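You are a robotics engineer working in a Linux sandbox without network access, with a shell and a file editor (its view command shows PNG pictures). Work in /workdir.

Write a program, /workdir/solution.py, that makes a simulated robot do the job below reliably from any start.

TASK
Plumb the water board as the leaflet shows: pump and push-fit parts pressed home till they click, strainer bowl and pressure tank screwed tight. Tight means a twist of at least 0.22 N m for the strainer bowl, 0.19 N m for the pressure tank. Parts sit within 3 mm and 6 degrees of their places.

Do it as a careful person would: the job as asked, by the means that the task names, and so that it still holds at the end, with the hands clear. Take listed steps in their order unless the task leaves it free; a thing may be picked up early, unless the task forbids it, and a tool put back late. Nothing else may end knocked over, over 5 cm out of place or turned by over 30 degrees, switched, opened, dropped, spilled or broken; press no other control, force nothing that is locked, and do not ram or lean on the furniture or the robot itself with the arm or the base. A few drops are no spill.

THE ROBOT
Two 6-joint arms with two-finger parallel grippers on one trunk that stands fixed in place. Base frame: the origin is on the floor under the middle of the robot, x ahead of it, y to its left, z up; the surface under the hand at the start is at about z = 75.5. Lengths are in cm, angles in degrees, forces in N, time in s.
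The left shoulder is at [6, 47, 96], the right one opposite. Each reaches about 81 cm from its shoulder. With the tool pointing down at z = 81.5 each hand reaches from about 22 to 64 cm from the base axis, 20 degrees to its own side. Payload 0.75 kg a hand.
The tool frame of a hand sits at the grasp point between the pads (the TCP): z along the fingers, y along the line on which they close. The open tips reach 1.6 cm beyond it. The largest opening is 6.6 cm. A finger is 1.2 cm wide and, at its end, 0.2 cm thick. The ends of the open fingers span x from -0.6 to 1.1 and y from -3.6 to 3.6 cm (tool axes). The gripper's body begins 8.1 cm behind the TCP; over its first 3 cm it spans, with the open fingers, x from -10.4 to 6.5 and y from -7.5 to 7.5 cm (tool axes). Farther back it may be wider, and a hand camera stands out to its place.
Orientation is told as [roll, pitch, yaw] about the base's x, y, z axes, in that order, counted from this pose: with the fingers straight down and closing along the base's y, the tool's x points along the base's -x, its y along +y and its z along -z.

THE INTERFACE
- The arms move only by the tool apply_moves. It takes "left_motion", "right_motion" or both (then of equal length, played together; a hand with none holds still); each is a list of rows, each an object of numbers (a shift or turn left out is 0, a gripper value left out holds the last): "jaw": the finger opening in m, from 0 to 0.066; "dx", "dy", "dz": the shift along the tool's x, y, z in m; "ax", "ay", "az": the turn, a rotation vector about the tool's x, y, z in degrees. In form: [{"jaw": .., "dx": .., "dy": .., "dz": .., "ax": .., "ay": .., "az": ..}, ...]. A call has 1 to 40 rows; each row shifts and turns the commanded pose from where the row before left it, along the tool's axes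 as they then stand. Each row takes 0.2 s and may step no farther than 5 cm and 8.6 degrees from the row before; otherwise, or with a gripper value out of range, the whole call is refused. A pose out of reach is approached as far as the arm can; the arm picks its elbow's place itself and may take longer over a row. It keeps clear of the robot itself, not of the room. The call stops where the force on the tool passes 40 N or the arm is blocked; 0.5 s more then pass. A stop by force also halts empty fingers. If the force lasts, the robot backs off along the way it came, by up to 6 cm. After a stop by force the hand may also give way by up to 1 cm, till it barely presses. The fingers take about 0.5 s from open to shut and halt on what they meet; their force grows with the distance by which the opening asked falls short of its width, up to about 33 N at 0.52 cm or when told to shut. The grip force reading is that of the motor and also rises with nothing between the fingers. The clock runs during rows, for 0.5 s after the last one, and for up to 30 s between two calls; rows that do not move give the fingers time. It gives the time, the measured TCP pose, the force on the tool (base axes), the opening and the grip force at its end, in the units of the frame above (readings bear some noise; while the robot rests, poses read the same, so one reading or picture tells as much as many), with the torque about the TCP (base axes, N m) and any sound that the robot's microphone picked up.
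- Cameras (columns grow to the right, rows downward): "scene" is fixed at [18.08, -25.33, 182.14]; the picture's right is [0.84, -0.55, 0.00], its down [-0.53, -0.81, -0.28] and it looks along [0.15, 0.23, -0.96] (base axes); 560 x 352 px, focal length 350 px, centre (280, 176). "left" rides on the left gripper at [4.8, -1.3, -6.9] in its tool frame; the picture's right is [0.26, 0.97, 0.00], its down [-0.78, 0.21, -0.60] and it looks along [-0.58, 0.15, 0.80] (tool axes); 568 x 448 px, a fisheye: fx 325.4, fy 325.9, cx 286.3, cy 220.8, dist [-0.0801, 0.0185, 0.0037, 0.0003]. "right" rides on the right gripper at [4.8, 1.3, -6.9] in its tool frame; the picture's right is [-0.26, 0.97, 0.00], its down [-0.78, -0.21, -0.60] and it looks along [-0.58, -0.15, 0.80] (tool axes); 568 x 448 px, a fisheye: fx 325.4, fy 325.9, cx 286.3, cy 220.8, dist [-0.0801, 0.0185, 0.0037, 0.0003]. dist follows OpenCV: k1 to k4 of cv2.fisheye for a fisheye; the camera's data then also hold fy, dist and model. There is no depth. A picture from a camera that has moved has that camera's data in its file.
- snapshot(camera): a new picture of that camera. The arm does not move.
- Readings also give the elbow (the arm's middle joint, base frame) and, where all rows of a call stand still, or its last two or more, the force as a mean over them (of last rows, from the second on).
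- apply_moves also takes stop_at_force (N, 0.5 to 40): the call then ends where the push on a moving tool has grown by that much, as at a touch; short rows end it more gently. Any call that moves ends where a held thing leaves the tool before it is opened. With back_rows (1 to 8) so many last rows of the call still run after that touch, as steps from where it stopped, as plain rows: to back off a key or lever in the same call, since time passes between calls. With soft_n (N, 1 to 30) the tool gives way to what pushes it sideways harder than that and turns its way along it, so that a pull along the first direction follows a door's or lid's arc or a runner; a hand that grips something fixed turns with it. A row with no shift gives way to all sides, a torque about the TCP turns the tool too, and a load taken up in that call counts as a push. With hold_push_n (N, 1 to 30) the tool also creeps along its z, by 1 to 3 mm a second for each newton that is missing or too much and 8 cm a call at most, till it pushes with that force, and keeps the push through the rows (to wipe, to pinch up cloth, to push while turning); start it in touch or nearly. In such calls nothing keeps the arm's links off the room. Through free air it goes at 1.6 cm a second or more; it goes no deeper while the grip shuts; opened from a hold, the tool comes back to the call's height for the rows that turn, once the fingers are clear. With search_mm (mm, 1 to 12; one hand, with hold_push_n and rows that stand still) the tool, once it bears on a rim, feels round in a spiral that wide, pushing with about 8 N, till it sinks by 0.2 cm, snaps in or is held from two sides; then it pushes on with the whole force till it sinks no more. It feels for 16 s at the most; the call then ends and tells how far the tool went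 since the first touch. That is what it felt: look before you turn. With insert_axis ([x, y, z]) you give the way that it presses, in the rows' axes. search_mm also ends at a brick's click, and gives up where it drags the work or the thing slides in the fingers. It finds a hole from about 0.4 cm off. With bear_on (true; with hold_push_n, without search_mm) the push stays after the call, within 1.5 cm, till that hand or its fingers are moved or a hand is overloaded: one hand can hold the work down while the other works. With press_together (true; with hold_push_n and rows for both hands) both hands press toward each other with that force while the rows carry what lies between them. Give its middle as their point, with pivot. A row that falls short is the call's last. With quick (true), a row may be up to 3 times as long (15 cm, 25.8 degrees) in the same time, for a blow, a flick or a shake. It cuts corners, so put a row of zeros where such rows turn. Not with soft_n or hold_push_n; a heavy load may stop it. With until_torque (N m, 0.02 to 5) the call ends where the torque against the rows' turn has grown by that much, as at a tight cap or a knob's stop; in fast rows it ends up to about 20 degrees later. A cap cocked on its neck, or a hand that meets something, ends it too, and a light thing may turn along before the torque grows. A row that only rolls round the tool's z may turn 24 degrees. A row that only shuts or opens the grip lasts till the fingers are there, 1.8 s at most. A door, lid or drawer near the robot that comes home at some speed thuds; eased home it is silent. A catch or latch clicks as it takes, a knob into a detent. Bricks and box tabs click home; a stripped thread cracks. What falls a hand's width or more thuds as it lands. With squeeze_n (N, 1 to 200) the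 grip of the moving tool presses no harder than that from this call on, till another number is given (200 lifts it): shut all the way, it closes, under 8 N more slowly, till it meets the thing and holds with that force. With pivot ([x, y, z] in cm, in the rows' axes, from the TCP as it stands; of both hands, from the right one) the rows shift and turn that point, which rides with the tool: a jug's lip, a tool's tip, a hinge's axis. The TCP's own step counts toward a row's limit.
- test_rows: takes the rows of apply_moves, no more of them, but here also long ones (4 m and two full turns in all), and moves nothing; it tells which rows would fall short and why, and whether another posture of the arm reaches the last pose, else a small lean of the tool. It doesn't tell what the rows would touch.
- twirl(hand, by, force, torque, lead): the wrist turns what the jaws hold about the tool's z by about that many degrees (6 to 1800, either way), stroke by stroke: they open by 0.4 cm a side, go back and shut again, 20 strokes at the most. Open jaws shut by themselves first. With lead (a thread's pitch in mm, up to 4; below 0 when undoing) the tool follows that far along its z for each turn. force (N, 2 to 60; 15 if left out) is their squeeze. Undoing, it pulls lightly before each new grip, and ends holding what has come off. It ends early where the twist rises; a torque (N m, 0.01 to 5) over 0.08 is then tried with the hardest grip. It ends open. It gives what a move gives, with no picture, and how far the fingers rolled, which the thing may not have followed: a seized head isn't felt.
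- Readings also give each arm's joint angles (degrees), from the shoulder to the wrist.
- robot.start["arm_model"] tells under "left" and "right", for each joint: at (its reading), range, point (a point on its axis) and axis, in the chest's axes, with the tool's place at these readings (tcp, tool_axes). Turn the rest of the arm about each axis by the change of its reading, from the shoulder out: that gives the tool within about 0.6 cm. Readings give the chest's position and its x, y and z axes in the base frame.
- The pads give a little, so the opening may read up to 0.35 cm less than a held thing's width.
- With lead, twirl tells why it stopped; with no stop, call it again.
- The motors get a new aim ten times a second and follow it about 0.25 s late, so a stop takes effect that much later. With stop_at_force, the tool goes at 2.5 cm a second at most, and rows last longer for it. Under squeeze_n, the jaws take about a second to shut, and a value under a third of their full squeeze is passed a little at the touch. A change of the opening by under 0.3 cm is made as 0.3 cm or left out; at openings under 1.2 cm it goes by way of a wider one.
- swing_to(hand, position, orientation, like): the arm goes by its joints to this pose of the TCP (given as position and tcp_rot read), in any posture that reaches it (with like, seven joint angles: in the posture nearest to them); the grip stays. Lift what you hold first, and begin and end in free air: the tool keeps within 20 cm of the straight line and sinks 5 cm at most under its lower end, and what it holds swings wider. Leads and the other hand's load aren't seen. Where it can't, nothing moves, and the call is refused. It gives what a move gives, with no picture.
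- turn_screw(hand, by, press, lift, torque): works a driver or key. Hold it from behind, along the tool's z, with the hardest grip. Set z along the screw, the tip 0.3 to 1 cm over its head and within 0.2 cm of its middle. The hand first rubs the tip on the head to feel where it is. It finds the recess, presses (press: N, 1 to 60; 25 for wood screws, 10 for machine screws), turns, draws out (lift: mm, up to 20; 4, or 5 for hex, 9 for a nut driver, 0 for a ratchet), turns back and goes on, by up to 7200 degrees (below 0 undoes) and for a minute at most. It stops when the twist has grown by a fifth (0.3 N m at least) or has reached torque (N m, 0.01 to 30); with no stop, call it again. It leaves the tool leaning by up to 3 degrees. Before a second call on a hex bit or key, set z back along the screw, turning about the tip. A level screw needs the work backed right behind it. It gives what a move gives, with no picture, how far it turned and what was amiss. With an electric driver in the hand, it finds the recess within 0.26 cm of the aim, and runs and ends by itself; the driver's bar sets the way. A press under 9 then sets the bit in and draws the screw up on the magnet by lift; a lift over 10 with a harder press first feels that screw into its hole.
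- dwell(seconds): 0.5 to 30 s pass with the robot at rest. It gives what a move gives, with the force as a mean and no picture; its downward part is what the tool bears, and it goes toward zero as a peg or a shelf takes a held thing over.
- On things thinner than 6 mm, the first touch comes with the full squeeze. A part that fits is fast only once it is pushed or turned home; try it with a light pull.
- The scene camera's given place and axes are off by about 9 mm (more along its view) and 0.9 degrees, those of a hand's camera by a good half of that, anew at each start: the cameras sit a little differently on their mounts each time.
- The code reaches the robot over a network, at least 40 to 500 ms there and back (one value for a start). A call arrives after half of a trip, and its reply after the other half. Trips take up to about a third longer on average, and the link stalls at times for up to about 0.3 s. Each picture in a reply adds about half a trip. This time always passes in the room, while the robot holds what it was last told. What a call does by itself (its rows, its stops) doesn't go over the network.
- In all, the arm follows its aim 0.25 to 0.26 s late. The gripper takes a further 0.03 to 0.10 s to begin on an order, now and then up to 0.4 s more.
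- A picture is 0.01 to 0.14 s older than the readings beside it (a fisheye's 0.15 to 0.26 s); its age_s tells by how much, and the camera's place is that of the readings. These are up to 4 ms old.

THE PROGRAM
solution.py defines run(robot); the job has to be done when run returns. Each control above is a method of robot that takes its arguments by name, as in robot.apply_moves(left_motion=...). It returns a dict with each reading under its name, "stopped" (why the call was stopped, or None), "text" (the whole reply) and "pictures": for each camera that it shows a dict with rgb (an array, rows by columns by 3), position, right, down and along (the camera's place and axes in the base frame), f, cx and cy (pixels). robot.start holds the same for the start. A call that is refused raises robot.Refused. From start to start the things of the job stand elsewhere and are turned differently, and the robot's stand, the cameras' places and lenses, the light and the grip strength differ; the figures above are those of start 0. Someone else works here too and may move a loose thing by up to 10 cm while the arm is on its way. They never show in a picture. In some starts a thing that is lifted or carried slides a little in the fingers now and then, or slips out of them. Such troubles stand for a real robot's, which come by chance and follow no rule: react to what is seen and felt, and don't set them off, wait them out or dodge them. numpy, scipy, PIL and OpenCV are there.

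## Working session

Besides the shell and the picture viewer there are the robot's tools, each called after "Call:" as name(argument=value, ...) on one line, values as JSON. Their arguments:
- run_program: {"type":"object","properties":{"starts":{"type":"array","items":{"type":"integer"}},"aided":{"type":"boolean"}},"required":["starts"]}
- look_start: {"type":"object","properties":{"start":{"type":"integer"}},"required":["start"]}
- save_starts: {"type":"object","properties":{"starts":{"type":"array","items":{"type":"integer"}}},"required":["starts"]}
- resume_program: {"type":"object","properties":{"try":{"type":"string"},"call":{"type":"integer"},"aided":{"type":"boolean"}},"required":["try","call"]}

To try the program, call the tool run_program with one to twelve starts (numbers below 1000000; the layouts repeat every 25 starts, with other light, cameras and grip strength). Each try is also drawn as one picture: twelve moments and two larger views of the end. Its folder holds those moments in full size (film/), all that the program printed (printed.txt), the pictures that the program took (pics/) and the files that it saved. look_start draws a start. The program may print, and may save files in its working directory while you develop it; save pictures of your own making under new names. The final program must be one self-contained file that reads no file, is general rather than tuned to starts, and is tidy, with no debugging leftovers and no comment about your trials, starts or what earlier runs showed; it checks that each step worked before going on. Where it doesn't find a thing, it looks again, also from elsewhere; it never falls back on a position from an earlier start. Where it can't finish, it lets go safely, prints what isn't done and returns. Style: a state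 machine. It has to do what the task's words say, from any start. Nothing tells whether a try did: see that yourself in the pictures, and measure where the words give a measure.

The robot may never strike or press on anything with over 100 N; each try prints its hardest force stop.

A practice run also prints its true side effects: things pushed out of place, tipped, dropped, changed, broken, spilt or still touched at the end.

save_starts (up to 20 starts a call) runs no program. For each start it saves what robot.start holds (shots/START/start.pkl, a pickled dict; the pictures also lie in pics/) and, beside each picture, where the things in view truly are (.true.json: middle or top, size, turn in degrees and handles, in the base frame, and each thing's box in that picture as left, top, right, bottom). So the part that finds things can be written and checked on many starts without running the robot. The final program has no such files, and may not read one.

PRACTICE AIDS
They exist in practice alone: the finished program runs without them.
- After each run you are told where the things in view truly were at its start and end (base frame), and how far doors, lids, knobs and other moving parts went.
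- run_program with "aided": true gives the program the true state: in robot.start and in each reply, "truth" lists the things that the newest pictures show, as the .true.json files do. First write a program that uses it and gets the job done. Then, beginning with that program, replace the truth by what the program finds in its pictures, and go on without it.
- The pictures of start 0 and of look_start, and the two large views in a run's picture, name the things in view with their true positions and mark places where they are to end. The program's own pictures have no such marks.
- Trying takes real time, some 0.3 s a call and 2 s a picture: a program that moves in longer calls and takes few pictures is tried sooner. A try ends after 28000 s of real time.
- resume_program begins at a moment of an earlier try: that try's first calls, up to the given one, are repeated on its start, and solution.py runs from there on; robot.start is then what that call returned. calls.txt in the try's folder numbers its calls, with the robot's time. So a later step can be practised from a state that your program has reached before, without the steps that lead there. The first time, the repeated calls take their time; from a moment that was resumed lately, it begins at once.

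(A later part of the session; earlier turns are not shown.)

```bash
cd /workdir && cat src/40_fit.py; cat dev/wrap.py dev/exp_full.py dev/ed.py dev/build.py
```

```text
# ---------------------------------------------------------------- pictures and model fitting

TONE_AXES = np.array([[1 / 3, 1 / 3, 1 / 3], [1.0, -1.0, 0.0], [-0.7, -0.7, 1.4]]).T


def tone(rgb):
    """Log brightness and two log colour ratios; differences of these don't depend on the light."""
    return np.log(np.asarray(rgb, np.float32) + 14) @ TONE_AXES.astype(np.float32)


class View:
    """A picture with its lens and the pose of its camera."""

    def __init__(self, picture):
        self.rgb = np.ascontiguousarray(picture['rgb'][..., :3])
        self.pose = frame(picture['along'], picture['down'], picture['position'])
        self.focal = np.array([picture['f'], picture.get('fy', picture['f'])], float)
        self.centre = np.array([picture['cx'], picture['cy']], float)
        self.dist = np.array(picture['dist']) if picture.get('model') == 'fisheye' else None
        self.size = np.array(self.rgb.shape[1::-1])
        self.hand, self.blurred = [], {}

    @property
    def position(self):
        return self.pose[:3, 3]

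    def _bend(self, theta):
        if self.dist is None:
            return np.tan(np.minimum(theta, 1.5))
        return theta * np.polyval(np.r_[self.dist[::-1], 1], np.minimum(theta, 1.4) ** 2)

    def project(self, points):
        local = (points - self.position) @ self.pose[:3, :3]
        radius = np.hypot(local[..., 0], local[..., 1]) + 1e-9
        scale = self._bend(np.arctan2(radius, local[..., 2])) / radius
        return local[..., :2] * scale[..., None] * self.focal + self.centre

    def rays(self, pixels):
        flat = (pixels - self.centre) / self.focal
        radius = norm(flat) + 1e-9
        angles = np.linspace(0, 1.4, 400)
        theta = np.interp(radius, self._bend(angles), angles)
        local = np.concatenate([flat * (np.sin(theta) / radius)[..., None], np.cos(theta)[..., None]], -1)
        return local @ self.pose[:3, :3].T

    def shows(self, pixels, margin=4):
        inside = ((pixels > margin) & (pixels < self.size - 1 - margin)).all(-1)
        return inside & (norm(pixels - self.centre) < 0.97 * self.focal[0] - margin)

    def sample(self, pixels, image=None):
        grid = pixels.reshape(-1, pixels.shape[-2], 2).astype(np.float32)
        image = self.rgb.astype(np.float32) if image is None else image
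        values = cv2.remap(image, grid, None, cv2.INTER_LINEAR, borderMode=cv2.BORDER_REPLICATE)
        return values.reshape(pixels.shape[:-1] + image.shape[2:])

    def tones(self, blur):
        if blur not in self.blurred:
            self.blurred = {blur: cv2.GaussianBlur(tone(self.rgb), (0, 0), blur * 0.6)}
        return self.blurred[blur]

    def on_level(self, pixels, z):
        """Where the rays through these pixels meet the height z."""
        rays = self.rays(pixels)
        return self.position + rays * ((z - self.position[2]) / np.minimum(rays[..., 2], -1e-3))[..., None]


class Outline:
    """The edges of a body that should show in a view, with the colours on their two sides."""

    def __init__(self, view, body, others, hidden_by_hand=True):
        self.view, self.body = view, body
        scene = [body] + [b for b in [*others, *view.hand * hidden_by_hand] if b is not body and b.pose is not None]
        local, tangents, steps, trust = body.shape.edges(carry(inverse(body.pose), view.position))
        points = carry(body.pose, local)
        pixels = view.project(points)
        along = (view.project(points + 0.01 * tangents @ body.pose[:3, :3].T) - pixels) * 100
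        normals = unit(along)[:, ::-1] * (1, -1)
        weights = trust * np.minimum(norm(along) * steps / 5, 1)
        keep = np.flatnonzero(view.shows(pixels) & (weights > 0.02))
        probes = pixels[keep] + np.array([0, -1.0, 1.0])[:, None, None] * normals[keep]
        rays = view.rays(probes)
        rays[0] = unit(points[keep] - view.position)
        depth, colour, backing, index = cast(scene, view.position, rays.reshape(-1, 3))
        tones = tone(colour.reshape(3, -1, 3)[1:])
        own = index.reshape(3, -1)[1:] == 0
        good = ((depth[:len(keep)] > norm(points[keep] - view.position) - 0.03) & own.any(0)
                & (norm(tones[0] - tones[1]) > 0.12) & (backing.reshape(3, -1)[1:] >= 0).all(0))
        keep = keep[good]
        self.local, self.normals, self.weights = local[keep], normals[keep], weights[keep]
        self.tones, self.own = tones[:, good], own[:, good]

    def __len__(self):
        return len(self.local)

    def thin(self, count):
        """Keeps about so many samples, of equal weight."""
        total = np.cumsum(self.weights)
        keep = np.searchsorted(total, (np.arange(count) + 0.5) / count * total[-1])
        keep, self.weights = np.unique(keep, return_counts=True)
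        self.local, self.normals = self.local[keep], self.normals[keep]
        self.tones, self.own = self.tones[:, keep], self.own[:, keep]

    def points(self):
        return carry(self.body.pose, self.local)

    def likeness(self, before, after):
        """How well the tones on the two sides of an edge agree with the model, from 0 to 1."""
        sides = self.tones
        if self.body.shape.clear:
            behind = np.where(self.own[0, :, None], after, before)
            veiled = tone((np.exp(behind @ np.linalg.inv(TONE_AXES)) - 14 + VEIL) / 2)
            sides = [np.where(own[:, None], veiled, behind) for own in self.own]
        expected, seen = sides[0] - sides[1], before - after
        size, strength = norm(expected), dot(seen, unit(expected))
        score = np.clip(strength / np.clip(0.4 * size, 0.1, 0.45), 0, 1) * (strength / (norm(seen) + 1e-6)) ** 2
        for side, tones, own in zip((before, after), sides, self.own):
            spread = np.where(own, 0.35, 0.7) + 0.3 * norm(tones[..., 1:])
            score = score * np.exp(-0.5 * (norm(side[..., 1:] - tones[..., 1:]) / spread) ** 2)
        return score

    def search(self, reach):
        """Finds the candidate edges on a line across each sample."""
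        self.pixels = self.view.project(self.points())
        steps = np.arange(-reach - 3, reach + 4.0)
        line = self.pixels + steps[:, None, None] * self.normals
        sideways = self.normals[:, ::-1] * (1, -1)
        profile = self.view.sample(np.stack([line - sideways, line, line + sideways])).mean(0)
        tones = tone(profile)
        score = self.likeness((tones[:-6] + 2 * tones[1:-5]) / 3, (2 * tones[5:-1] + tones[6:]) / 3)
        slope = norm(2 * (profile[3:-1] - profile[1:-3]) + 0.5 * (profile[4:] - profile[:-4]))
        left, here, right = slope[:-2], slope[1:-1], slope[2:]
        fine = 0.5 * (left - right) / np.minimum(left - 2 * here + right, -1e-6)
        self.offsets = steps[3:-3, None] + np.clip(fine, -0.5, 0.5)
        self.scores = np.where((here >= left) & (here > right) & self.view.shows(line[3:-3], 2), score, 0)

    def match(self, spread):
        """Residual in pixels, weight and gradient by the point's position, for each sample."""
        points = self.points()
        pixels = self.view.project(points)
        misses = self.offsets - dot(pixels - self.pixels, self.normals)
        merit = self.scores * np.exp(-0.5 * (misses / spread) ** 2)
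        best = merit.argmax(0), np.arange(len(self))
        gradient = dot(self.view.project(points + 0.01 * np.eye(3)[:, None]) - pixels, self.normals).T * 100
        share = merit[best] / (merit.sum(0) + 0.15)
        self.found = np.minimum(2 * merit[best], 1)
        return misses[best], self.weights * share, gradient, points


class Fit:
    """Moves free cameras and bodies till the models' edges lie on the pictures' edges.

    free maps each thing to the information matrix that ties it to the pose it starts from.
    """

    def __init__(self, views, bodies, free, others=(), spreads=(10, 5, 2.5, 1.3), anchors=None):
        self.things = list(free)
        self.anchors = {thing: thing.pose.copy() for thing in free} | (anchors or {})
        self.free = free
        scene = list(bodies) + [b for b in others if b not in bodies]
        for spread in spreads:
            self.outlines = [Outline(view, body, scene) for view in views for body in bodies
                             if view in free or body in free]
            self.outlines = [o for o in self.outlines if len(o)]
            for outline in self.outlines:
                outline.search(int(2 * spread) + 2)
            for factor in (1, 0.85, 0.7, 0.7):
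                self._step(max(spread * factor, 1.2))

    def _step(self, spread):
        size = 6 * len(self.things)
        self.seen, pull = np.zeros((size, size)), np.zeros(size)
        for outline in self.outlines:
            misses, weights, gradient, points = outline.match(spread)
            jacobian = np.zeros((len(outline), size))
            for thing, sign in ((outline.body, 1), (outline.view, -1)):
                if thing in self.free:
                    at = 6 * self.things.index(thing)
                    jacobian[:, at:at + 3] = sign * np.radians(np.cross(points - thing.position, gradient))
                    jacobian[:, at + 3:at + 6] = sign * gradient
            weighted = jacobian.T * weights / (0.8 * spread) ** 2
            self.seen += weighted @ jacobian
            pull += weighted @ misses
        self.information = self.seen.copy()
        for i, thing in enumerate(self.things):
            block = slice(6 * i, 6 * i + 6)
            self.information[block, block] += self.free[thing]
            pull[block] += self.free[thing] @ offset(thing.pose, self.anchors[thing])
        for thing, step in zip(self.things, np.linalg.solve(self.information, pull).reshape(-1, 6)):
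            thing.pose = nudged(thing.pose, step)

    def support(self, body=None, view=None):
        """Share of the expected edges that were found, and the number found."""
        chosen = [o for o in self.outlines if body in (None, o.body) and view in (None, o.view)]
        found = sum(o.weights @ o.found for o in chosen)
        return found / (sum(o.weights.sum() for o in chosen) + 1e-6), found

    def covariance(self, thing):
        at = 6 * self.things.index(thing)
        return np.linalg.inv(self.information)[at:at + 6, at:at + 6]


def edge_scores(outline, pixels, blur):
    """Mean likeness of the outline at each of a stack of pixel positions."""
    image = outline.view.tones(blur)
    sides = [outline.view.sample(pixels + side * blur * outline.normals, image) for side in (-1, 1)]
    score = outline.likeness(*sides) * outline.view.shows(pixels)
    return score @ outline.weights / outline.weights.sum()
"""dev wrapper: logging, pictures, checkpoints"""
import S
from S import *
from tru import poses_from
class Rec:
    def __init__(s,robot,n=0):
        s._r=robot; s.start=robot.start; s.Refused=robot.Refused; s.n=n; s.last=robot.start; s.truth=None; s.f=open('moves.txt','w'); s.g=open('aims.txt','w')
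    def __getattr__(s,name):
        def f(**kw):
            r=getattr(s._r,name)(**kw); s.n+=1
            if name!='snapshot': s.last=r
            if r.get('truth'): s.truth=r['truth']
            if name=='apply_moves' and JOB[0] is not None:
                h='left' if 'left_motion' in kw else 'right'; a=getattr(JOB[0].rig,h)
                s.g.write(json.dumps([s.n,h,len(kw[h+'_motion']),a.aim.round(3).tolist(),r[h+'_joint angles'],r[h+'_position'],a.load.name if a.load else '',a.aim_known,sys._getframe(2).f_code.co_name,sys._getframe(3).f_code.co_name,sys._getframe(4).f_code.co_name,bool(r['stopped'])])+'\n'); s.g.flush()
            if name=='apply_moves':
                h='left' if 'left_motion' in kw else 'right'
                s.f.write(f"{s.n} {h} {len(kw.get(h+'_motion',[]))} t{r['time']} {r[h+'_position']} F{r[h+'_contact_force']} T{r[h+'_ft_torque']} w{r[h+'_width']} g{r[h+'_gripper_force']} {r['stopped']} "+str({k:v for k,v in r.items() if not k.startswith(('left_','right_','chest')) and k not in('text','time','pictures','stopped','truth')})+'\n'); s.f.flush()
            return r
        return f
LOG=[None]; JOB=[None]; NP=[0]
def fmt(v):
    if isinstance(v,(float,np.floating)): return f'{v:.2f}'
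    if isinstance(v,np.ndarray): return '['+' '.join(f'{x:.2f}' for x in v.ravel())+']'
    return str(v)
def trace(*words,**k):
    job=JOB[0]; fit=k.pop('fit',None)
    if fit is not None:
        sh,c=fit.support(); k=dict(share=sh,n=int(c),**k); NP[0]+=1; k['pic']=NP[0]
        if words[0]=='spot' and job.rig.robot.truth: k['err']=versus(job,fit.things[0])
        vs=list(dict.fromkeys(o.view for o in fit.outlines))
        if vs: os.makedirs('fits',exist_ok=True); cv2.imwrite(f'fits/{NP[0]:03d}.jpg',tile([draw(v,fit.outlines,1.5,text=f'{NP[0]} {v.arm.side} {words[0]} {fit.support(view=v)[0]:.2f}') for v in vs],len(vs))[...,::-1].copy())
    LOG[0].write(f'{job.rig.robot.n:4d} '+' '.join(map(fmt,words))+' '+' '.join(f'{a}={fmt(b)}' for a,b in k.items())+'\n'); LOG[0].flush()
S.trace=trace
def dump(job,state):
    r=job.rig.robot; job.rig.robot=None
    keep=[(p,p.__dict__.pop('grips',None)) for p in job.parts]
    os.makedirs('ck',exist_ok=True); pickle.dump((job,state),open(f'ck/{r.n}.pkl','wb'))
    job.rig.robot=r
    for p,g in keep:
        if g is not None: p.grips=g
def refresh(job,parts):
    old={p.name:p for p in job.parts}; job.parts=[old[q.name] for q in parts]
    for p,q in zip(job.parts,parts):
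        for a,v in q.__dict__.items():
            if a not in('pose','fitted','leans','threaded','setbacks','turned') or not hasattr(p,a): setattr(p,a,v)
    job.__dict__.setdefault('beside',np.zeros(2))
    for b in job.rig.bodies: b.shape.__dict__.setdefault('clear',False)
    job.stands=tuple(b for b in job.rig.bodies if b.name in('rack','holder'))
def begin(robot,cls,ck=None):
    LOG[0]=open('log.txt','w')
    if ck is None: job=cls(Rec(robot)); state='survey'
    else:
        run,n=ck; job,state=pickle.load(open(f'/workdir/runs/{run}/ck/{n}.pkl','rb')); job.__class__=cls; job.rig.robot=Rec(robot,n)
        refresh(job,make_parts())
        job.board.shape=board_shape(); job.__dict__.setdefault('trouble',None)
    JOB[0]=job
    return job,state
def snap(job):
    for p in job.parts:
        if p.pose is None or p.leans: continue
        low=carry(p.pose,p.shape.edges(p.shape.middle+1000*Y)[0])[:,2].min()
        levels=np.array([74,76.2,77.0,74.5,74.4,75.2] if abs(p.pose[2,2])>.9 and ('link' in p.name or 'riser' in p.name or p.name in('ring','tank')) else [74,76.2])
        if p.name=='ring': levels=np.array([77.0])
        p.pose=shift(0,0,levels[np.abs(levels-low).argmin()]-low)@p.pose
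def start_no(): return int(os.getcwd().split('start')[-1])
def quick(robot,cls):
    """skips the survey if an earlier run of this start has one"""
    import glob
    for f in sorted(glob.glob(f'/workdir/runs/*_start{start_no()}/ck/42.pkl'))[::-1]:
        run=f.split('/')[3]
        if int(run[:3])<33 or not os.path.exists(f) or os.path.samefile(f'/workdir/runs/{run}','.'): continue
        job,state=begin(robot,cls,(run,42)); job.rig.robot.n=0
        for arm in job.rig.arms:
            arm.read(robot.start); arm.aim,arm.aim_known=arm.joints+arm.lag(arm.joints),False
        job.rig.robot.n=1000; snap(job); job.rig.bodies[1].shape=wall_shape()
        return job,'choose'
    return begin(robot,cls)
def enter(job,state):
    dump(job,state.__name__); trace('==',state.__name__,job.part and job.part.name,t=float(job.rig.robot.last['time']),cpu=time.process_time(),real=time.strftime('%H:%M:%S'))
def truth_of(job,name):
    return [(t['centre'],t['tilt'],t['yaw']) for t in job.rig.robot.truth or [] if name in t['name']]
def versus(job,part):
    out=[]
    for t in job.rig.robot.truth or []:
        if part.name.split()[-1] in t['name']:
            c=carry(part.pose,{'pump':(0,.45,0)}.get(part.name,(-.75*('valve' in part.name),0,0))+t['size'][2]/2*Z)
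            out.append((norm(c-t['centre']),fmt(c-t['centre'])+f" tilt {angle(part.pose[:3,2],Z):.1f}/{t['tilt']}"))
    return min(out)[1] if out else '-'
from wrap import *
import wrap as W, traceback
class J(Job):
    def step(self,state):
        nxt=Job.step(self,state)
        if nxt==self.finish and not all(p.fitted for p in self.parts) and self.board.pose is not None:
            part=self.part; trace('SKIP',part.name,truth_of(self,part.name.split()[-1])); self.finish()
            for a in self.rig.arms: a.load=None
            part.fitted=True
            if part.pose is None: part.pose=shift(0,200,0)
            self.seat=None
            return self.choose
        return nxt
def run(robot):
    S.PATIENCE=4
    job,state=quick(robot,J); state=getattr(job,state)
    try:
        while state:
            W.enter(job,state); state=job.step(state)
    except Exception:
        trace('CRASH',traceback.format_exc()[-600:].replace('\n',' | ')); raise
def sub(path,old,new,count=1):
    p='/workdir/src/'+path.replace('.py','')+'.py' if not path.startswith('/') else path
    s=open(p).read()
    assert old in s,(path,old)
    assert count!=1 or s.count(old)==1,(path,s.count(old),old)
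    open(p,'w').write(s.replace(old,new))
def between(path,first,last,new):
    """replace from the start of first up to (not including) last"""
    p='/workdir/src/'+path.replace('.py','')+'.py' if not path.startswith('/') else path
    s=open(p).read(); i=s.index(first); j=s.index(last,i+1) if last else len(s)
    open(p,'w').write(s[:i]+new+s[j:])
import glob,sys,os
def text(): return '\n\n'.join(open(f).read().rstrip('\n')+'\n' for f in sorted(glob.glob('/workdir/src/*.py')))
if __name__=='__main__': open(sys.argv[1] if len(sys.argv)>1 else '/workdir/solution.py','w').write(text())
```

```bash
cd /workdir && cat src/20_solids.py src/30_parts.py; cat tmp/tk2.py tmp/tk.py tmp/w.py tmp/tr.py tmp/p2.py dev/S.py
```

```text
# ---------------------------------------------------------------- solid models

MAX_FACES = 16


class Rod:
    """A cylinder or cone from a to b. trust weighs its edges in a fit; 0 only hides what is behind."""

    def __init__(self, a, b, radius, colour, cap=None, end_radius=None, trust=1.0, rims=(1, 1)):
        self.a = np.array(a, float)
        self.length = norm(np.array(b, float) - self.a)
        self.axis = unit(np.array(b, float) - self.a)
        self.radii = radius, radius if end_radius is None else end_radius
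        self.colour, self.cap = colour, cap or colour
        self.trust, self.rims = trust, rims
        self.middle = self.a + self.axis * self.length / 2
        self.reach = np.hypot(self.length / 2, max(self.radii))

    def edges(self, eye, spacing):
        """Points, tangents and steps along the rims and along the outline seen from the eye."""
        u, v = across(self.axis)
        found = []
        for radius, height, wanted in zip(self.radii, (0, self.length), self.rims):
            if wanted:
                count = int(np.clip(round(6.28 * radius / spacing / 4) * 4, 12, 64))
                t = np.linspace(0, 2 * np.pi, count, endpoint=False)[:, None]
                found.append((self.a + height * self.axis + radius * (np.cos(t) * u + np.sin(t) * v),
                              np.cos(t) * v - np.sin(t) * u, 6.28 * radius / count))
        count = int(min(round(self.length / spacing), 60))
        if count:
            e, slope = eye - self.a, (self.radii[1] - self.radii[0]) / self.length
            cosine = (self.radii[0] + slope * (e @ self.axis)) / (np.hypot(e @ u, e @ v) + 1e-9)
            heights = (np.arange(count)[:, None] + 0.5) * self.length / count
            for side in (-1, 1):
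                t = np.arctan2(e @ v, e @ u) + side * np.arccos(np.clip(cosine, -1, 1))
                radial = np.cos(t) * u + np.sin(t) * v
                along = self.axis + slope * radial
                found.append((self.a + self.radii[0] * radial + heights * along,
                              np.tile(unit(along), (count, 1)), self.length / count))
        return found

    def distance(self, points):
        relative = points - self.middle
        height = relative @ self.axis
        radial = np.sqrt(np.maximum(dot(relative, relative) - height ** 2, 0))
        radial = radial - np.interp(height, (-self.length / 2, self.length / 2), self.radii)
        axial = np.abs(height) - self.length / 2
        return np.hypot(np.maximum(radial, 0), np.maximum(axial, 0)) + np.minimum(np.maximum(radial, axial), 0)


class Hull:
    """A convex solid with flat faces; faces that look up have the cap's colour."""

    def __init__(self, corners, colour, cap=None, trust=1.0):
        self.corners = np.array(corners, float)
        self.colour, self.cap, self.trust = colour, cap or colour, trust
        hull = ConvexHull(self.corners)
        self.faces = hull.equations[np.unique(hull.equations.round(4) + 0.0, axis=0, return_index=True)[1]]
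        on_face = np.abs(self.corners @ self.faces[:, :3].T + self.faces[:, 3]) < 1e-3
        self.lines = [(i, j) for i, j in itertools.combinations(sorted(hull.vertices), 2)
                      if (on_face[i] & on_face[j]).sum() >= 2]
        self.middle = self.corners.mean(0)
        self.reach = norm(self.corners - self.middle).max()

    def edges(self, eye, spacing):
        found = []
        for i, j in self.lines:
            line = self.corners[j] - self.corners[i]
            count = int(min(round(norm(line) / spacing), 40))
            if count:
                found.append((self.corners[i] + (np.arange(count)[:, None] + 0.5) / count * line,
                              np.tile(unit(line), (count, 1)), norm(line) / count))
        return found

    def distance(self, points):
        return (points @ self.faces[:, :3].T + self.faces[:, 3]).max(-1)


def box(xs, ys, zs, colour, cap=None, trust=1.0):
    return Hull(list(itertools.product(xs, ys, zs)), colour, cap, trust)


def upright(x, y, z0, z1, radius, colour, cap=None, **options):
    return Rod((x, y, z0), (x, y, z1), radius, colour, cap, **options)


class Shape:
    """Solids that move together. A clear shape only veils what lies behind it."""

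    def __init__(self, solids, spacing=0.3, clear=False):
        self.solids, self.spacing, self.clear = solids, spacing, clear
        rods = [s for s in solids if isinstance(s, Rod)]
        hulls = [s for s in solids if isinstance(s, Hull)]
        ordered = rods + hulls
        self.rod_count = len(rods)
        self.middles = np.array([s.middle for s in ordered])
        self.reaches = np.array([s.reach for s in ordered])
        self.colours = np.array([(s.colour, s.cap) for s in ordered], float)
        self.trusts = np.array([s.trust for s in ordered], float)
        self.rods = np.array([(*s.a, *s.axis, s.length, *s.radii) for s in rods]).reshape(-1, 9)
        self.faces = np.array([np.resize(s.faces, (MAX_FACES, 4)) for s in hulls]).reshape(-1, MAX_FACES, 4)
        self.middle = (self.middles.min(0) + self.middles.max(0)) / 2
        self.reach = (norm(self.middles - self.middle) + self.reaches).max()

    def edges(self, eye):
        """Points, tangents, steps and trust of all edges that a fit may use."""
        found = [(p, t, np.full(len(p), step), np.full(len(p), s.trust))
                 for s in self.solids if s.trust > 0 for p, t, step in s.edges(eye, self.spacing)]
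        return [np.concatenate(column) for column in zip(*found)]

    def distance(self, points, within):
        """Distance of each point from the shape; exact only where it is under within."""
        result = np.array(np.broadcast_to(within, len(points)), float)
        for solid in self.solids:
            near = np.flatnonzero(norm(points - solid.middle) - solid.reach < result)
            if len(near):
                result[near] = np.minimum(result[near], solid.distance(points[near]))
        return result

    def marks(self):
        """Points spread evenly over the shape's edges."""
        points = np.vstack([self.edges(self.middle + 1000 * eye)[0] for eye in (X + 0.1 * Z, Y + 0.1 * Z)])
        chosen, gaps = [], norm(points - self.middle) + 100
        for _ in range(40):
            chosen.append(points[gaps.argmax()])
            gaps = np.minimum(gaps, norm(points - chosen[-1]))
        return np.array(chosen)

    def cast(self, eye, rays):
        """Depth, colour and trust of what each ray from the eye meets first."""
        towards = self.middles - eye
        along = rays @ towards.T
        ray, solid = np.nonzero((dot(towards, towards) - along ** 2 < self.reaches ** 2) & (along > -self.reaches))
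        depth, cap = np.empty(len(ray)), np.empty(len(ray), int)
        rod = solid < self.rod_count
        with np.errstate(divide='ignore', invalid='ignore'):
            depth[rod], cap[rod] = self._meet_rods(eye, rays[ray[rod]], self.rods[solid[rod]])
            depth[~rod], cap[~rod] = self._meet_hulls(eye, rays[ray[~rod]], self.faces[solid[~rod] - self.rod_count])
        order = np.argsort(-depth)
        result = np.full(len(rays), np.inf), np.zeros((len(rays), 3)), np.zeros(len(rays))
        for column, values in zip(result, (depth, self.colours[solid, cap], self.trusts[solid])):
            column[ray[order]] = values[order]
        return result

    @staticmethod
    def _meet_rods(eye, rays, rods):
        start, axis, length, r0, r1 = eye - rods[:, :3], rods[:, 3:6], *rods[:, 6:].T
        slope, h0, dh = (r1 - r0) / length, dot(start, axis), dot(rays, axis)
        radius = r0 - 0.002 + slope * h0
        a = 1 - dh ** 2 * (1 + slope ** 2)
        b = dot(start, rays) - h0 * dh - radius * slope * dh
        c = dot(start, start) - h0 ** 2 - radius ** 2
        side = (-b - np.sqrt(b * b - a * c)) / a
        height = h0 + side * dh
        side = np.where((side > 0) & (height >= 0) & (height <= length), side, np.inf)
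        end = (np.where(dh < 0, length, 0) - h0) / dh
        end = np.where((end > 0) & (a * end ** 2 + 2 * b * end + c <= 0), end, np.inf)
        return np.minimum(side, end), (end < side) & (dh < 0)

    @staticmethod
    def _meet_hulls(eye, rays, faces):
        rate = dot(faces[..., :3], rays[:, None])
        t = -(faces[..., :3] @ eye + faces[..., 3] + 0.001) / rate
        entries = np.where(rate < 0, t, -np.inf)
        entry, leave = entries.max(1), np.where(rate >= 0, t, np.inf).min(1)
        top = faces[np.arange(len(rays)), entries.argmax(1), 2] > 0.9
        return np.where((entry < leave) & (leave > 0), np.maximum(entry, 0), np.inf), top


class Body:
    """A shape at a pose."""

    def __init__(self, name, shape, at=None):
        self.name, self.shape, self.pose = name, shape, at

    @property
    def position(self):
        return self.pose[:3, 3]

    @property
    def middle(self):
        return carry(self.pose, self.shape.middle)

    def distance(self, points, within):
        return self.shape.distance(carry(inverse(self.pose), points), within)


def cast(bodies, eye, rays):
    """Depth, colour, trust and index of the body that each ray meets first."""
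    depth, colour = np.full(len(rays), np.inf), np.tile(np.array(WOOD, float), (len(rays), 1))
    trust, index = np.ones(len(rays)), np.full(len(rays), -1)
    for i, body in enumerate(bodies):
        towards = body.middle - eye
        near = np.flatnonzero(towards @ towards - (rays @ towards) ** 2 < body.shape.reach ** 2)
        if len(near):
            d, c, t = body.shape.cast(carry(inverse(body.pose), eye), rays[near] @ body.pose[:3, :3])
            nearer = d < depth[near]
            hit = near[nearer]
            depth[hit], colour[hit], trust[hit], index[hit] = d[nearer], c[nearer], t[nearer], i
    return depth, colour, trust, index
# ---------------------------------------------------------------- the things of the job

WOOD, PALE_WOOD, PLY_EDGE, HOLE = (195, 150, 95), (235, 200, 130), (150, 115, 60), (95, 70, 40)
BROWN, WHITE, PAPER = (98, 72, 58), (222, 212, 196), (185, 172, 152)
GREY, DARK_GREY, BLACK, BORE = (150, 147, 138), (85, 82, 75), (40, 37, 33), (80, 70, 58)
SKY, AZURE, BRASS, YELLOW = (80, 130, 180), (58, 100, 155), (150, 98, 22), (230, 195, 60)
CLEAR, VEIL, MESH, RUBBER, STEEL = (180, 162, 125), (141, 137, 125), (125, 100, 72), (222, 80, 50), (170, 158, 138)
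PAINTS = {'blue': (52, 70, 122), 'red': (160, 44, 30), 'green': (58, 100, 43)}

TABLE, BOARD_TOP, RACK_TOP = 74.0, 75.5, 76.2
MANIFOLD_X, PORT_TOP = 7.5, 4.0
PORTS = {'blue': 17.0, 'red': 11.8, 'green': 6.6, 'link': 1.0, 'gauge': -4.2, 'tank': -11.5, 'stop': -17.8}
CRADLE, STRAINER, OUTLET = (-4.5, -3.5), (-7.0, 16.0), (-9.0, 10.0)


def hexagon(x, y, z0, z1, radius, colour, cap=None):
    corners = np.radians(np.arange(0, 360, 60))
    return Hull([(x + radius * np.cos(t), y + radius * np.sin(t), z) for t in corners for z in (z0, z1)], colour, cap)


def patch(x, y, z, half_x, half_y, colour):
    return box((x - half_x, x + half_x), (y - half_y, y + half_y), (z - 0.3, z + 0.01), colour)


def socket(x, y, foot, top, colour, collet=SKY):
    """An upright push-fit socket with its coloured collet."""
    return [upright(x, y, foot, top - 0.04, 1.09, colour, rims=(0, 1), trust=0.5),
            upright(x, y, top - 0.3, top, 0.96, collet, rims=(0, 1), trust=2),
            upright(x, y, top - 0.1, top + 0.01, 0.6, min(colour, BORE), rims=(0, 1), trust=2)]


def board_shape():
    x, (cx, cy), (sx, sy) = MANIFOLD_X, CRADLE, STRAINER
    solids = [box((-12.5, 12.5), (-20.5, 20.5), (-1.5, 0), PLY_EDGE, BROWN, trust=0.3),
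              Rod((x, -19.3, 1.3), (x, 18.8, 1.3), 1.1, WHITE, trust=0.5),
              hexagon(x, PORTS['tank'], 3.0, 4.08, 1.44, (150, 90, 15), (250, 200, 90)),
              hexagon(x, PORTS['tank'], 3.8, 4.09, 0.89, (90, 50, 10)),
              upright(x, PORTS['tank'], 1.3, 3.0, 1.15, (120, 75, 15), rims=(0, 0), trust=0.5),
              upright(sx, sy, 0, 2.22, 2.7, BLACK, (48, 45, 40)),
              upright(sx, sy, 2.22, 3.48, 1.92, BLACK, (52, 49, 44), rims=(0, 1)),
              upright(sx, sy, 3.4, 3.49, 1.38, (28, 26, 24), rims=(0, 1)),
              Rod((sx, sy, 1.3), (*OUTLET, 1.3), 0.75, BLACK, rims=(0, 0), trust=0.3),
              Rod((sx, sy, 1.3), (sx, sy + 4.4, 1.3), 0.8, BLACK, trust=0)]
    solids += socket(*OUTLET, 0, PORT_TOP, BLACK)
    for name, y in PORTS.items():
        if name != 'tank':
            solids += socket(x, y, 1.3, PORT_TOP, WHITE)
    for y in (14.4, 3.8, -7.8):
        solids += [Rod((x, y - 0.5, 1.3), (x, y + 0.5, 1.3), 1.17, (115, 112, 105)),
                   box((x - 2, x + 2), (y - 0.5, y + 0.5), (0, 0.25), DARK_GREY, trust=0)]
    for k in (-1, 1):
        solids += [box((cx + k * 2.41, cx + k * 3.01), (cy - 6.62, cy + 6.62), (0, 0.8), DARK_GREY, GREY),
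                   box((cx - 3.01, cx + 3.01), (cy + k * 6.02, cy + k * 6.62), (0, 0.8), DARK_GREY, GREY),
                   patch(cx + k, -7.5, 0.02, 0.41, 0.41, (210, 140, 30))]
        solids += [upright(k * 11.3, y, 0, 0.1, 0.4, (200, 195, 185), rims=(0, 1)) for y in (-19.3, 19.3)]
    return Shape(solids, 0.4)


def stand_shape(half_x, half_y, holes, extras=()):
    """A parts board with its square holes."""
    plate = box((-half_x, half_x), (-half_y, half_y), (TABLE - RACK_TOP, 0), (190, 155, 90), PALE_WOOD, trust=0.5)
    return Shape([plate, *extras] + [patch(x, y, 0, half, half, HOLE) for x, y, half in holes], 0.4)


def rack_shape():
    holes = [(-4.5, -5.5, 1.24), (-4.5, 6, 0.64), (-11.5, -4.5, 0.64)] + [(3.5, y, 0.64) for y in (-5.2, 0, 5.2)]
    extras = [box((-7.5, -1.5), (0.1, 0.9), (0, 0.8), WOOD, trust=0), upright(-4.5, 0.5, 0.8, 1.6, 0.4, WOOD, trust=0)]
    return stand_shape(15.5, 8.5, holes, extras)


def holder_shape():
    return stand_shape(9.5, 8, [(-6, 4.5, 0.65), (-6, -4.5, 0.65), (-0.5, 4.5, 0.65), (7, 4.5, 0.65), (4, -4, 0.84)])


def leaflet_shape():
    return Shape([Hull([(x, y, z) for y in (-21, 21) for x, z in ((0, 0), (14, 26.5), (19.3, 0))], PAPER)], 1.0)


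def wall_shape():
    """The corner of the room that juts into the table, in the board's frame."""
    return Shape([box((26.7, 70), (-100, -40.6), (-1.5, 120), PAPER, trust=-1)])


def pump_shape():
    head = [(k * (2.58 - inset), y, z) for k in (-1, 1) for inset, z in ((0, 1.2), (0, 5.95), (0.45, 6.4))
            for y in (2.0 + inset, 7.07 - inset)]
    return Shape([box((-2.33, 2.33), (-5.9, 5.9), (0, 0.8), BLACK, trust=0.5),
                  Rod((0, -7.0, 3.68), (0, 2.0, 3.68), 2.44, BLACK),
                  Rod((0, -7.5, 3.68), (0, -7.0, 3.68), 2.14, GREY, trust=0.5),
                  Rod((0, 7.07, 3.68), (0, 8.0, 3.68), 1.4, BLACK, trust=0.5),
                  Hull(head, AZURE, trust=0.4), patch(0, 4.57, 6.4, 0.81, 1.81, WHITE),
                  Rod((-4.5, 4.5, 1.7), (4.5, 4.5, 1.7), 0.8, BLACK, trust=0),
                  *socket(-4.5, 4.5, 1.0, 3.96, BLACK), *socket(4.5, 4.5, 1.0, 3.96, BLACK)])


def link_shape(span, colour):
    solids = [Rod((0, -span / 2, 4.05), (0, span / 2, 4.05), 0.58, colour, rims=(0, 0))]
    for k in (-1, 1):
        y = k * span / 2
        solids += [upright(0, y, 0, 1.73, 0.58, colour, rims=(1, 0)), upright(0, y, 1.73, 4.8, 1.03, WHITE),
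                   Rod((0, y, 4.05), (0, y - k * 2.26, 4.05), 1.03, WHITE, rims=(0, 1)),
                   upright(0, y, 4.8, 5.1, 1.03, WHITE, end_radius=0.75, rims=(0, 1), trust=0.5)]
    return Shape(solids, 0.25)


def tank_shape():
    return Shape([upright(0, 0, 0, 1.06, 0.78, BRASS, rims=(1, 0)), upright(0, 0, 1.06, 1.84, 1.37, BRASS, trust=0.1),
                  upright(0, 0, 1.84, 3.33, 1.1, AZURE, end_radius=2.79, trust=0.5),
                  upright(0, 0, 3.33, 5.77, 2.79, AZURE, rims=(0, 0)), upright(0, 0, 5.77, 8.81, 2.79, WHITE),
                  upright(0, 0, 8.81, 10.49, 2.79, AZURE, rims=(0, 1)),
                  upright(0, 0, 10.49, 11.06, 2.79, AZURE, end_radius=2.52, rims=(0, 1), trust=0.5),
                  upright(0, 0, 11.06, 12.3, 2.52, AZURE, end_radius=0.6, rims=(0, 0), trust=0.5),
                  upright(0, 0, 12.3, 13.4, 0.42, BLACK)])


def gauge_shape():
    return Shape([upright(0, 0, 0, 1.9, 0.58, BRASS, rims=(1, 0), trust=2), upright(0, 0, 1.9, 2.65, 0.88, BRASS, trust=0.1),
                  upright(0, 0, 2.65, 4.7, 2.1, STEEL, rims=(1, 0), trust=0.2),
                  upright(0, 0, 4.6, 4.71, 2.06, (235, 228, 215), rims=(0, 1))], 0.25)


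def stop_shape():
    return Shape([upright(0, 0, 0, 1.73, 0.59, YELLOW, rims=(1, 0)), upright(0, 0, 1.73, 3.15, 0.9, YELLOW),
                  upright(0, 0, 3.15, 3.3, 0.9, YELLOW, end_radius=0.72, rims=(0, 1))], 0.15)


def screen_shape():
    return Shape([upright(0, 0, 0, 0.22, 1.2, (160, 140, 115), trust=0.2),
                  upright(0, 0, 0.22, 3.78, 1.1, MESH, rims=(0, 0), trust=0.5), upright(0, 0, 3.78, 4, 1.2, WHITE),
                  upright(0, 0, 3.9, 4.01, 0.91, (110, 90, 68), rims=(0, 1))], 0.2)


def ring_shape():
    points = [(2.32 * np.cos(t), 2.32 * np.sin(t), 0.2) for t in np.radians(np.arange(0, 361, 18))]
    return Shape([Rod(a, b, 0.2, RUBBER, rims=(0, 0)) for a, b in zip(points, points[1:])], 0.35)


def bowl_shape():
    return Shape([upright(0, 0, 0, 1.6, 2.56, CLEAR), upright(0, 0, 1.6, 4.3, 2.35, CLEAR),
                  upright(0, 0, 4.3, 4.8, 2.35, CLEAR, end_radius=1.9, rims=(0, 1))], clear=True)


def riser_shape(colour):
    return Shape([upright(0, 0, 0, 6.2, 0.59, colour),
                  upright(0, 0, 6.1, 6.21, 0.42, tuple(0.27 * c for c in colour), rims=(0, 1))], 0.2)


def valve_shape(colour):
    return Shape([*socket(0, 0, 0, 5.59, WHITE, tuple(0.8 * c + 50 for c in colour)),
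                  Rod((0, 0, 2.85), (-1.7, 0, 2.85), 0.72, colour, rims=(0, 0), trust=0.5),
                  Rod((-1.97, -1.4, 2.85), (-1.97, 1.4, 2.85), 0.38, colour)], 0.2)
import sys; sys.path.insert(0,'tmp')
from tk import *
cases=[]
for d in sorted(glob.glob(f'runs/040_start*'),key=lambda d:int(d.split('start')[-1])):
    P=pics_of(d)
    for n,side,calls in list(picks(d,'bowl'))[:2 if d.endswith('t4') else 1]:
        job,out=replay(d,n,side,calls,P); p0=load(d[5:],n).part.pose
        for (sh,v,f,p),reach in zip(out,(1.4,.5)): cases.append((d.split('start')[-1],job,v,reach,p0)); p0=p
old=Outline.likeness
def variant(k):
    def lk(self,before,after):
        s=old(self,before,after)
        if not self.body.shape.clear or k==0: return s
        behind=np.where(self.own[0,:,None],after,before); inside=np.where(self.own[0,:,None],before,after)
        dim=behind[...,0]-inside[...,0]
        hue=norm(behind[...,1:]-inside[...,1:])
        t=np.clip(dim/k[0],0,1)*np.clip((k[1]-dim)/.2,0,1)*(behind[...,0]>4.7)*np.exp(-.5*(hue/k[2])**2)
        return np.maximum(s,k[3]*t)
    return lk
for k in (0,(.12,.6,.25,.8),(.08,.6,.3,.7),(.12,.6,.25,.5)):
    Outline.likeness=variant(k); pos=[];neg=[];zs=[]
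    for s,job,v,reach,p0 in cases:
        job.part.pose=p0; pos.append(job.eyes.spot_standing(job.part,v,reach)); zs.append(job.part.pose[2,3])
        if reach>1:
          for d in ((5,0,0),(0,-5.5,0)):
            job.part.pose=shift(*d)@p0; neg.append(job.eyes.spot_standing(job.part,v,reach))
    print(k,'pos',np.sort(pos)[:8].round(2),np.median(pos).round(2),'neg',np.sort(neg)[::-1][:6].round(2),np.median(neg).round(2),'z',np.std(zs).round(2))
import sys; sys.path.insert(0,'tmp')
from bw import *
def pics_of(d):
    pics=sorted(glob.glob(d+'/pics/*.png'),key=lambda f:int(os.path.basename(f).split('_')[0]))
    calls=[int(l.split()[0].strip(':.')) for l in open(d+'/calls.txt') if 'snapshot' in l]
    return dict(zip(calls[::-1],pics[::-1]))
def picks(d,name):
    """yields (ck number, side, [(call, truth error text)])"""
    L=open(d+'/log.txt').read(); off=1000 if int(L.split()[0])>=1000 else 0
    for m in re.finditer(r'(\d+) == pick ([^\n]*?) t=(.*?)\n *\d+ ==',L,re.S):
        if name in m[2] and (t:=re.search(r'take (\w+)',m[3])):
            yield int(m[1]),t[1],[(int(c)-off,e) for c,e in re.findall(r'(\d+) spot .*?err=(\[.*?\]|-)',m[3])]
def replay(d,n,side,calls,P):
    job=load(d[5:],n); fresh(job); arm=getattr(job.rig,side); F=job.rig.robot=Fake(d); out=[]
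    arm.width=OPEN if job.part.name in('bowl','pump','tank') else 3
    for (c,e),reach in zip(calls,(1.4,.5)):
        F.q=[P[c]]; v=job.eyes.view(arm); sh=job.eyes.spot_standing(job.part,v,reach); out.append((sh,v,FITS[-1],job.part.pose.copy()))
    return job,out
if __name__=='__main__':
  name=sys.argv[1]; ims=[]; res=[]
  for d in sorted(glob.glob(f'runs/{sys.argv[2]}_start*'),key=lambda d:int(d.split('start')[-1])):
    P=pics_of(d)
    for n,side,calls in list(picks(d,name))[:int(sys.argv[3]) if len(sys.argv)>3 else 1]:
        job,out=replay(d,n,side,calls,P); print(d.split('start')[-1],n,[(round(o[0],2),o[3][:3,3].round(2).tolist()) for o in out])
        for sh,v,f,_ in out:
            im=draw(v,f.outlines,1.4,crop=(v.project(job.part.middle),88),text=f"{d.split('start')[-1]} {sh:.2f}"); ims.append(im)
  cv2.imwrite('tmp/a.png',tile(ims,6)[...,::-1].copy())
import sys,re,json
# w.py RUN start from to [regex-to-drop]: merged log + moves
run,s,a,b=sys.argv[1],sys.argv[2],int(sys.argv[3]),int(sys.argv[4]); drop=sys.argv[5] if len(sys.argv)>5 else 'anchor|creep|sink'; mv=len(sys.argv)>6
d=f'runs/{run}_start{s}'; out=[]
if mv:
  for l in open(d+'/aims.txt'):
    r=json.loads(l)
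    if a<=r[0]<=b: q=r[4][:2]+r[4][3:]; out.append((r[0],0,f"{r[0]} >{r[1][0]} {r[2]} {r[9]}/{r[10]} q{','.join(f'{x:.0f}' for x in q)} a-q {','.join(f'{x-y:.1f}' for x,y in zip(r[3],q))}"+('' if r[7] else ' ?')+(' STOP' if r[-1] else '')))
for l in open(d+'/log.txt'):
    m=re.match(r' *(\d+) (.*)',l)
    if m and a<=int(m[1])<=b and not re.match(drop,m[2]):
        l=l.strip()
        l=re.sub(r'handle=Handle\(middle=(\([^)]*\)).*?diameter=([\d.]{1,4}).*?use=(\d).*?rise=([\d.]{1,3})?[^ ]*',r'h\1 d\2 u\3 r\4',l.replace('np.float64(',''))
        l=re.sub(r' tilt=\[(\S+) (\S+) \S+\]',lambda m:f' t{float(m[1]):.1f},{float(m[2]):.1f}',l)
        l=re.sub(r' F=\[(\S+) (\S+) (\S+)\]',lambda m:' F'+','.join(f'{float(x):.0f}' for x in m.groups()),l)
        l=re.sub(r'T=\[\S+ \S+ (\S+)\]',r'Tz\1',l); l=re.sub(r' s=$','',l)
        l=re.sub(r'(strain|trim|step|q)=\[([^]]*)\]',lambda m:m[1][:3]+'='+','.join(f'{float(x):.1f}' for x in m[2].split()),l)
        l=re.sub(r'\b0\.(\d)',r'.\1',l); l=re.sub(r' t=\S+ cpu.*|xy=|share=|the |; commanded.*| \(the readings.*','',l)
        out.append((int(m[1]),1,l[:150]))
for o in sorted(out,key=lambda o:o[:2]): print(o[2])
import sys,glob,re,collections
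run=sys.argv[1]; only=sys.argv[2] if len(sys.argv)>2 else ''; excl=sys.argv[3].split(',') if len(sys.argv)>3 else []
for d in sorted(glob.glob(f'runs/{run}_start*'),key=lambda d:int(d.split('start')[1])):
    st=''; out=[]
    try: L=open(d+'/log.txt').read().split('\n')
    except Exception: continue
    for l in L:
        m=re.match(r' *(\d+) == (\w+) (.*?) t=',l)
        if m: st=(m[3],m[2])
        m=re.match(r' *(\d+) (TROUBLE|CRASH) (.*)',l)
        if m and only in st[0] and st[0] not in excl:
            t=m[3].replace('the ','').replace(st[0],'').replace('  ',' ').strip()[:70]
            if out and out[-1][1:3]==[st,t]: out[-1][3]+=1
            else: out.append([m[1],st,t,1])
    print(d.split('start')[1]+':',' | '.join(f"{n} {s[0]}/{s[1]}: {t}"+(f' x{c}' if c>1 else '') for n,s,t,c in out))
from ld import *
import glob
PARTS=make_parts()
def tru(s):
    T={}
    for c in ('scene','left','right'):
        for t in json.load(open(glob.glob(f'shots/{s}/pics/*{c}.true.json')[0]))['things']: T[(t['name'],tuple(t['centre']))]=t
    return list(T.values())
def snap(job):
    for p in job.parts:
        if p.pose is None or p.leans: continue
        low=carry(p.pose,p.shape.edges(p.shape.middle+1000*Y)[0])[:,2].min()
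        levels=np.array([74,76.2,77.0,74.5,74.4,75.2] if abs(p.pose[2,2])>.9 and ('link' in p.name or 'riser' in p.name or p.name in('ring','tank')) else [74,76.2])
        if p.name=='ring': levels=np.array([77.0])
        p.pose=shift(0,0,levels[np.abs(levels-low).argmin()]-low)@p.pose
def scene(s):
    f=sorted(g for g in glob.glob(f'runs/*_start{s}/ck/42.pkl') if int(g[5:8])>=33)
    if f:
        job=pickle.load(open(f[-1],'rb'))[0]
    elif s<12:
        rig,e,V,T=pickle.load(open(f'tmp/sv{s}.pkl','rb')); b=e.board; F=pickle.load(open(f'tmp/fd{s}.pkl','rb'))
        job=J.__new__(J); job.rig,job.eyes,job.board,job.planner,job.parts=rig,e,b,Planner(rig,b),make_parts()
        for p in job.parts: p.pose=F.get(p.name)
        rig.bodies=[b,Body('wall',wall_shape(),b.pose),Body('rack',rack_shape(),F['rack']),Body('holder',holder_shape(),F['holder']),Body('leaflet',leaflet_shape(),F['leaflet'])]+job.parts
        for a in rig.arms: a.joints=HOME.copy()
    else: return None
    job.rig.bodies[1].shape=wall_shape()
    for q in PARTS: q.grips
    refresh(job,PARTS)
    for p in job.parts:
        if p.pose is None:
            print(s,p.name,'from truth'); p.pose=poses_from(tru(s))[p.name][0]
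    snap(job)
    return job
def views_of(job,d):
    out=[]
    for f in sorted(glob.glob(d+'/pics/*.png'))[3:]:
        side=f[:-4].split('_')[-1]; c=json.load(open(f[:-3]+'json')); c['rgb']=cv2.imread(f)[...,::-1].copy()
        v=View(c); arm=getattr(job.rig,side); v.arm=arm; v.joints=arm.nominal_joints(v.pose@inverse(arm.stated_mount)); v.width=6.6; v.beside=[]; Eyes.place(v); out.append(v)
    return out
if __name__=='__main__':
  for s in eval(sys.argv[1]):
    job=scene(s)
    if job is None: continue
    rig,e,pl=job.rig,job.eyes,job.planner; out=[]; t=time.process_time()
    for p in job.parts:
        try:
            if p.pose is None: raise Trouble
            arm,g,h=pl.pick_for(p); c=pl.pick_costs(arm,p,Grips(p,g[None],[h]))[0]; w=pl.way_on(arm,p,g,h,pl.seat_costs(p))
            gap=rig.gaps(arm.balls(arm.solve(p.pose@g),min(h.diameter+h.play,OPEN)),[p])
            o=f"""{p.name[:7]}:{arm.side[0]}{"*" if h.play<1 else ""}{"FPS"[h.use]} d{h.diameter:.1f} {c:.0f}/{angle((p.pose@g)[:3,2],-Z):.0f} g{gap:.2f}{f" r{h.rise:.1f}" if h.rise>.1 else ""} {w.kind}{w.cost:.0f}"""
            if w.kind=='fix':
                o+=f'/{angle(g[:3,2],-Z):.0f}'
                if w.cost+c<12: o=None
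            if w.kind=='pass': o+=f'/{angle(p.grips.poses[w.index][:3,2],-Z):.0f}'
            if w.kind=='lay': o+=f'@{carry(inverse(e.board.pose),w.place[:3,3])[:2].round()}t{angle(w.place[:3,2],Z):.0f}'
            if o: out.append(o)
        except Trouble as x: out.append(f'{p.name} FAIL')
        p.pose=e.board.pose@p.seat
    print(s,e.board.position[:2].round(),'t%.0f'%(time.process_time()-t),' | '.join(out),flush=True)
import os; os.environ['OPENBLAS_NUM_THREADS']='1'
import glob as _g
for _f in sorted(_g.glob('/workdir/src/*.py')): exec(compile(open(_f).read(),_f,'exec'))
import pickle,json,time,sys
from geo import save,tile,start,truth,calls
np.set_printoptions(precision=2,suppress=True,linewidth=200)
def draw(view,outlines,s=1,crop=None,flip=True,text=None):
    im=cv2.resize(view.rgb,None,fx=s,fy=s,interpolation=cv2.INTER_CUBIC)
    for o in outlines:
        if o.view is not view: continue
        f=getattr(o,'found',np.ones(len(o)))
        for p,k in zip(view.project(o.points()),f):
            cv2.circle(im,tuple(int(v) for v in ((p+.5)*s-.5)*16),16 if s>1.5 else 8,(0,255,0) if k>.5 else (255,0,255),-1,cv2.LINE_AA,4)
    if crop is not None:
        c,r=crop; c=np.clip(c,r,view.size-r); im=im[int((c[1]-r)*s):int((c[1]+r)*s),int((c[0]-r)*s):int((c[0]+r)*s)]
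    if flip and view.dist is not None: im=im[::-1,::-1].copy()
    if text is not None: cv2.putText(im,str(text),(4,18),0,.55,(255,255,0),2)
    return im
def render(view,bodies,step=1):
    u,v=np.meshgrid(np.arange(0,view.size[0],step),np.arange(0,view.size[1],step))
    d,c,t,i=cast(bodies+view.hand,view.position,view.rays(np.stack([u,v],-1).reshape(-1,2).astype(float)))
    return c.reshape(u.shape+(3,)).astype(np.uint8)
```

```bash
cd /workdir && python3 tmp/tr.py 040 | cut -c1-170 | head -150
```

```text
0: 44 pump/pick: is not in its place | 73 pump/dip: no clear route for left arm x2 | 306 long link/dip: no clear route for left arm x5 | 400 tank/align: no clear route fo
1: 156 bowl/pick: is not in its place | 223 bowl/screw: left arm fell short x2 | 331 long link/dip: no clear route for left arm x5 | 476 tank/screw: right arm fell short 
2: 212 bowl/screw: left arm fell short | 219 bowl/regrip: something is in way of left arm | 234 bowl/pick: is not in its place x3 | 367 short link/press: right arm stoppe
3: 380 tank/screw: right arm stopped in row 3 (right hand): force on tool passed its limi | 432 stop/pick: is not in its place
4: 90 pump/dip: right arm stopped in row 13 (right hand): force on tool passed its lim | 183 bowl/pick: is not in its place x5 | 415 tank/start_thread: right arm stopped 
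5: 130 screen/pick: fingers met something at | 180 screen/release: does not lie in its seat | 233 screen/pick: has not been seen x3 | 369 bowl/screw: left arm fell short 
6: 306 long link/dip: no clear route for left arm x5 | 471 stop/pick: is not in its place x2 | 519 stop/hand_over: is not in its place x3 | 582 green riser/pick: is not i
7: 597 gauge/dip: a straight move is out of reach
8: 63 pump/dip: no clear route for left arm | 385 tank/screw: something is in way of right arm
9: 60 pump/dip: no clear route for left arm x3 | 86 pump/align: right arm stopped in row 2 (right hand): force on tool passed its limi | 98 pump/dip: no clear route for l
11: 252 short link/hand_over: no clear route for left arm x4 | 379 tank/start_thread: right arm stopped in row 9 (right hand): force on tool passed its limi
24: 380 tank/start_thread: right arm stopped in row 8 (right hand): force on tool passed its limi | 487 gauge/pick: is not in its place x2 | 580 gauge/lift: right arm sto
```

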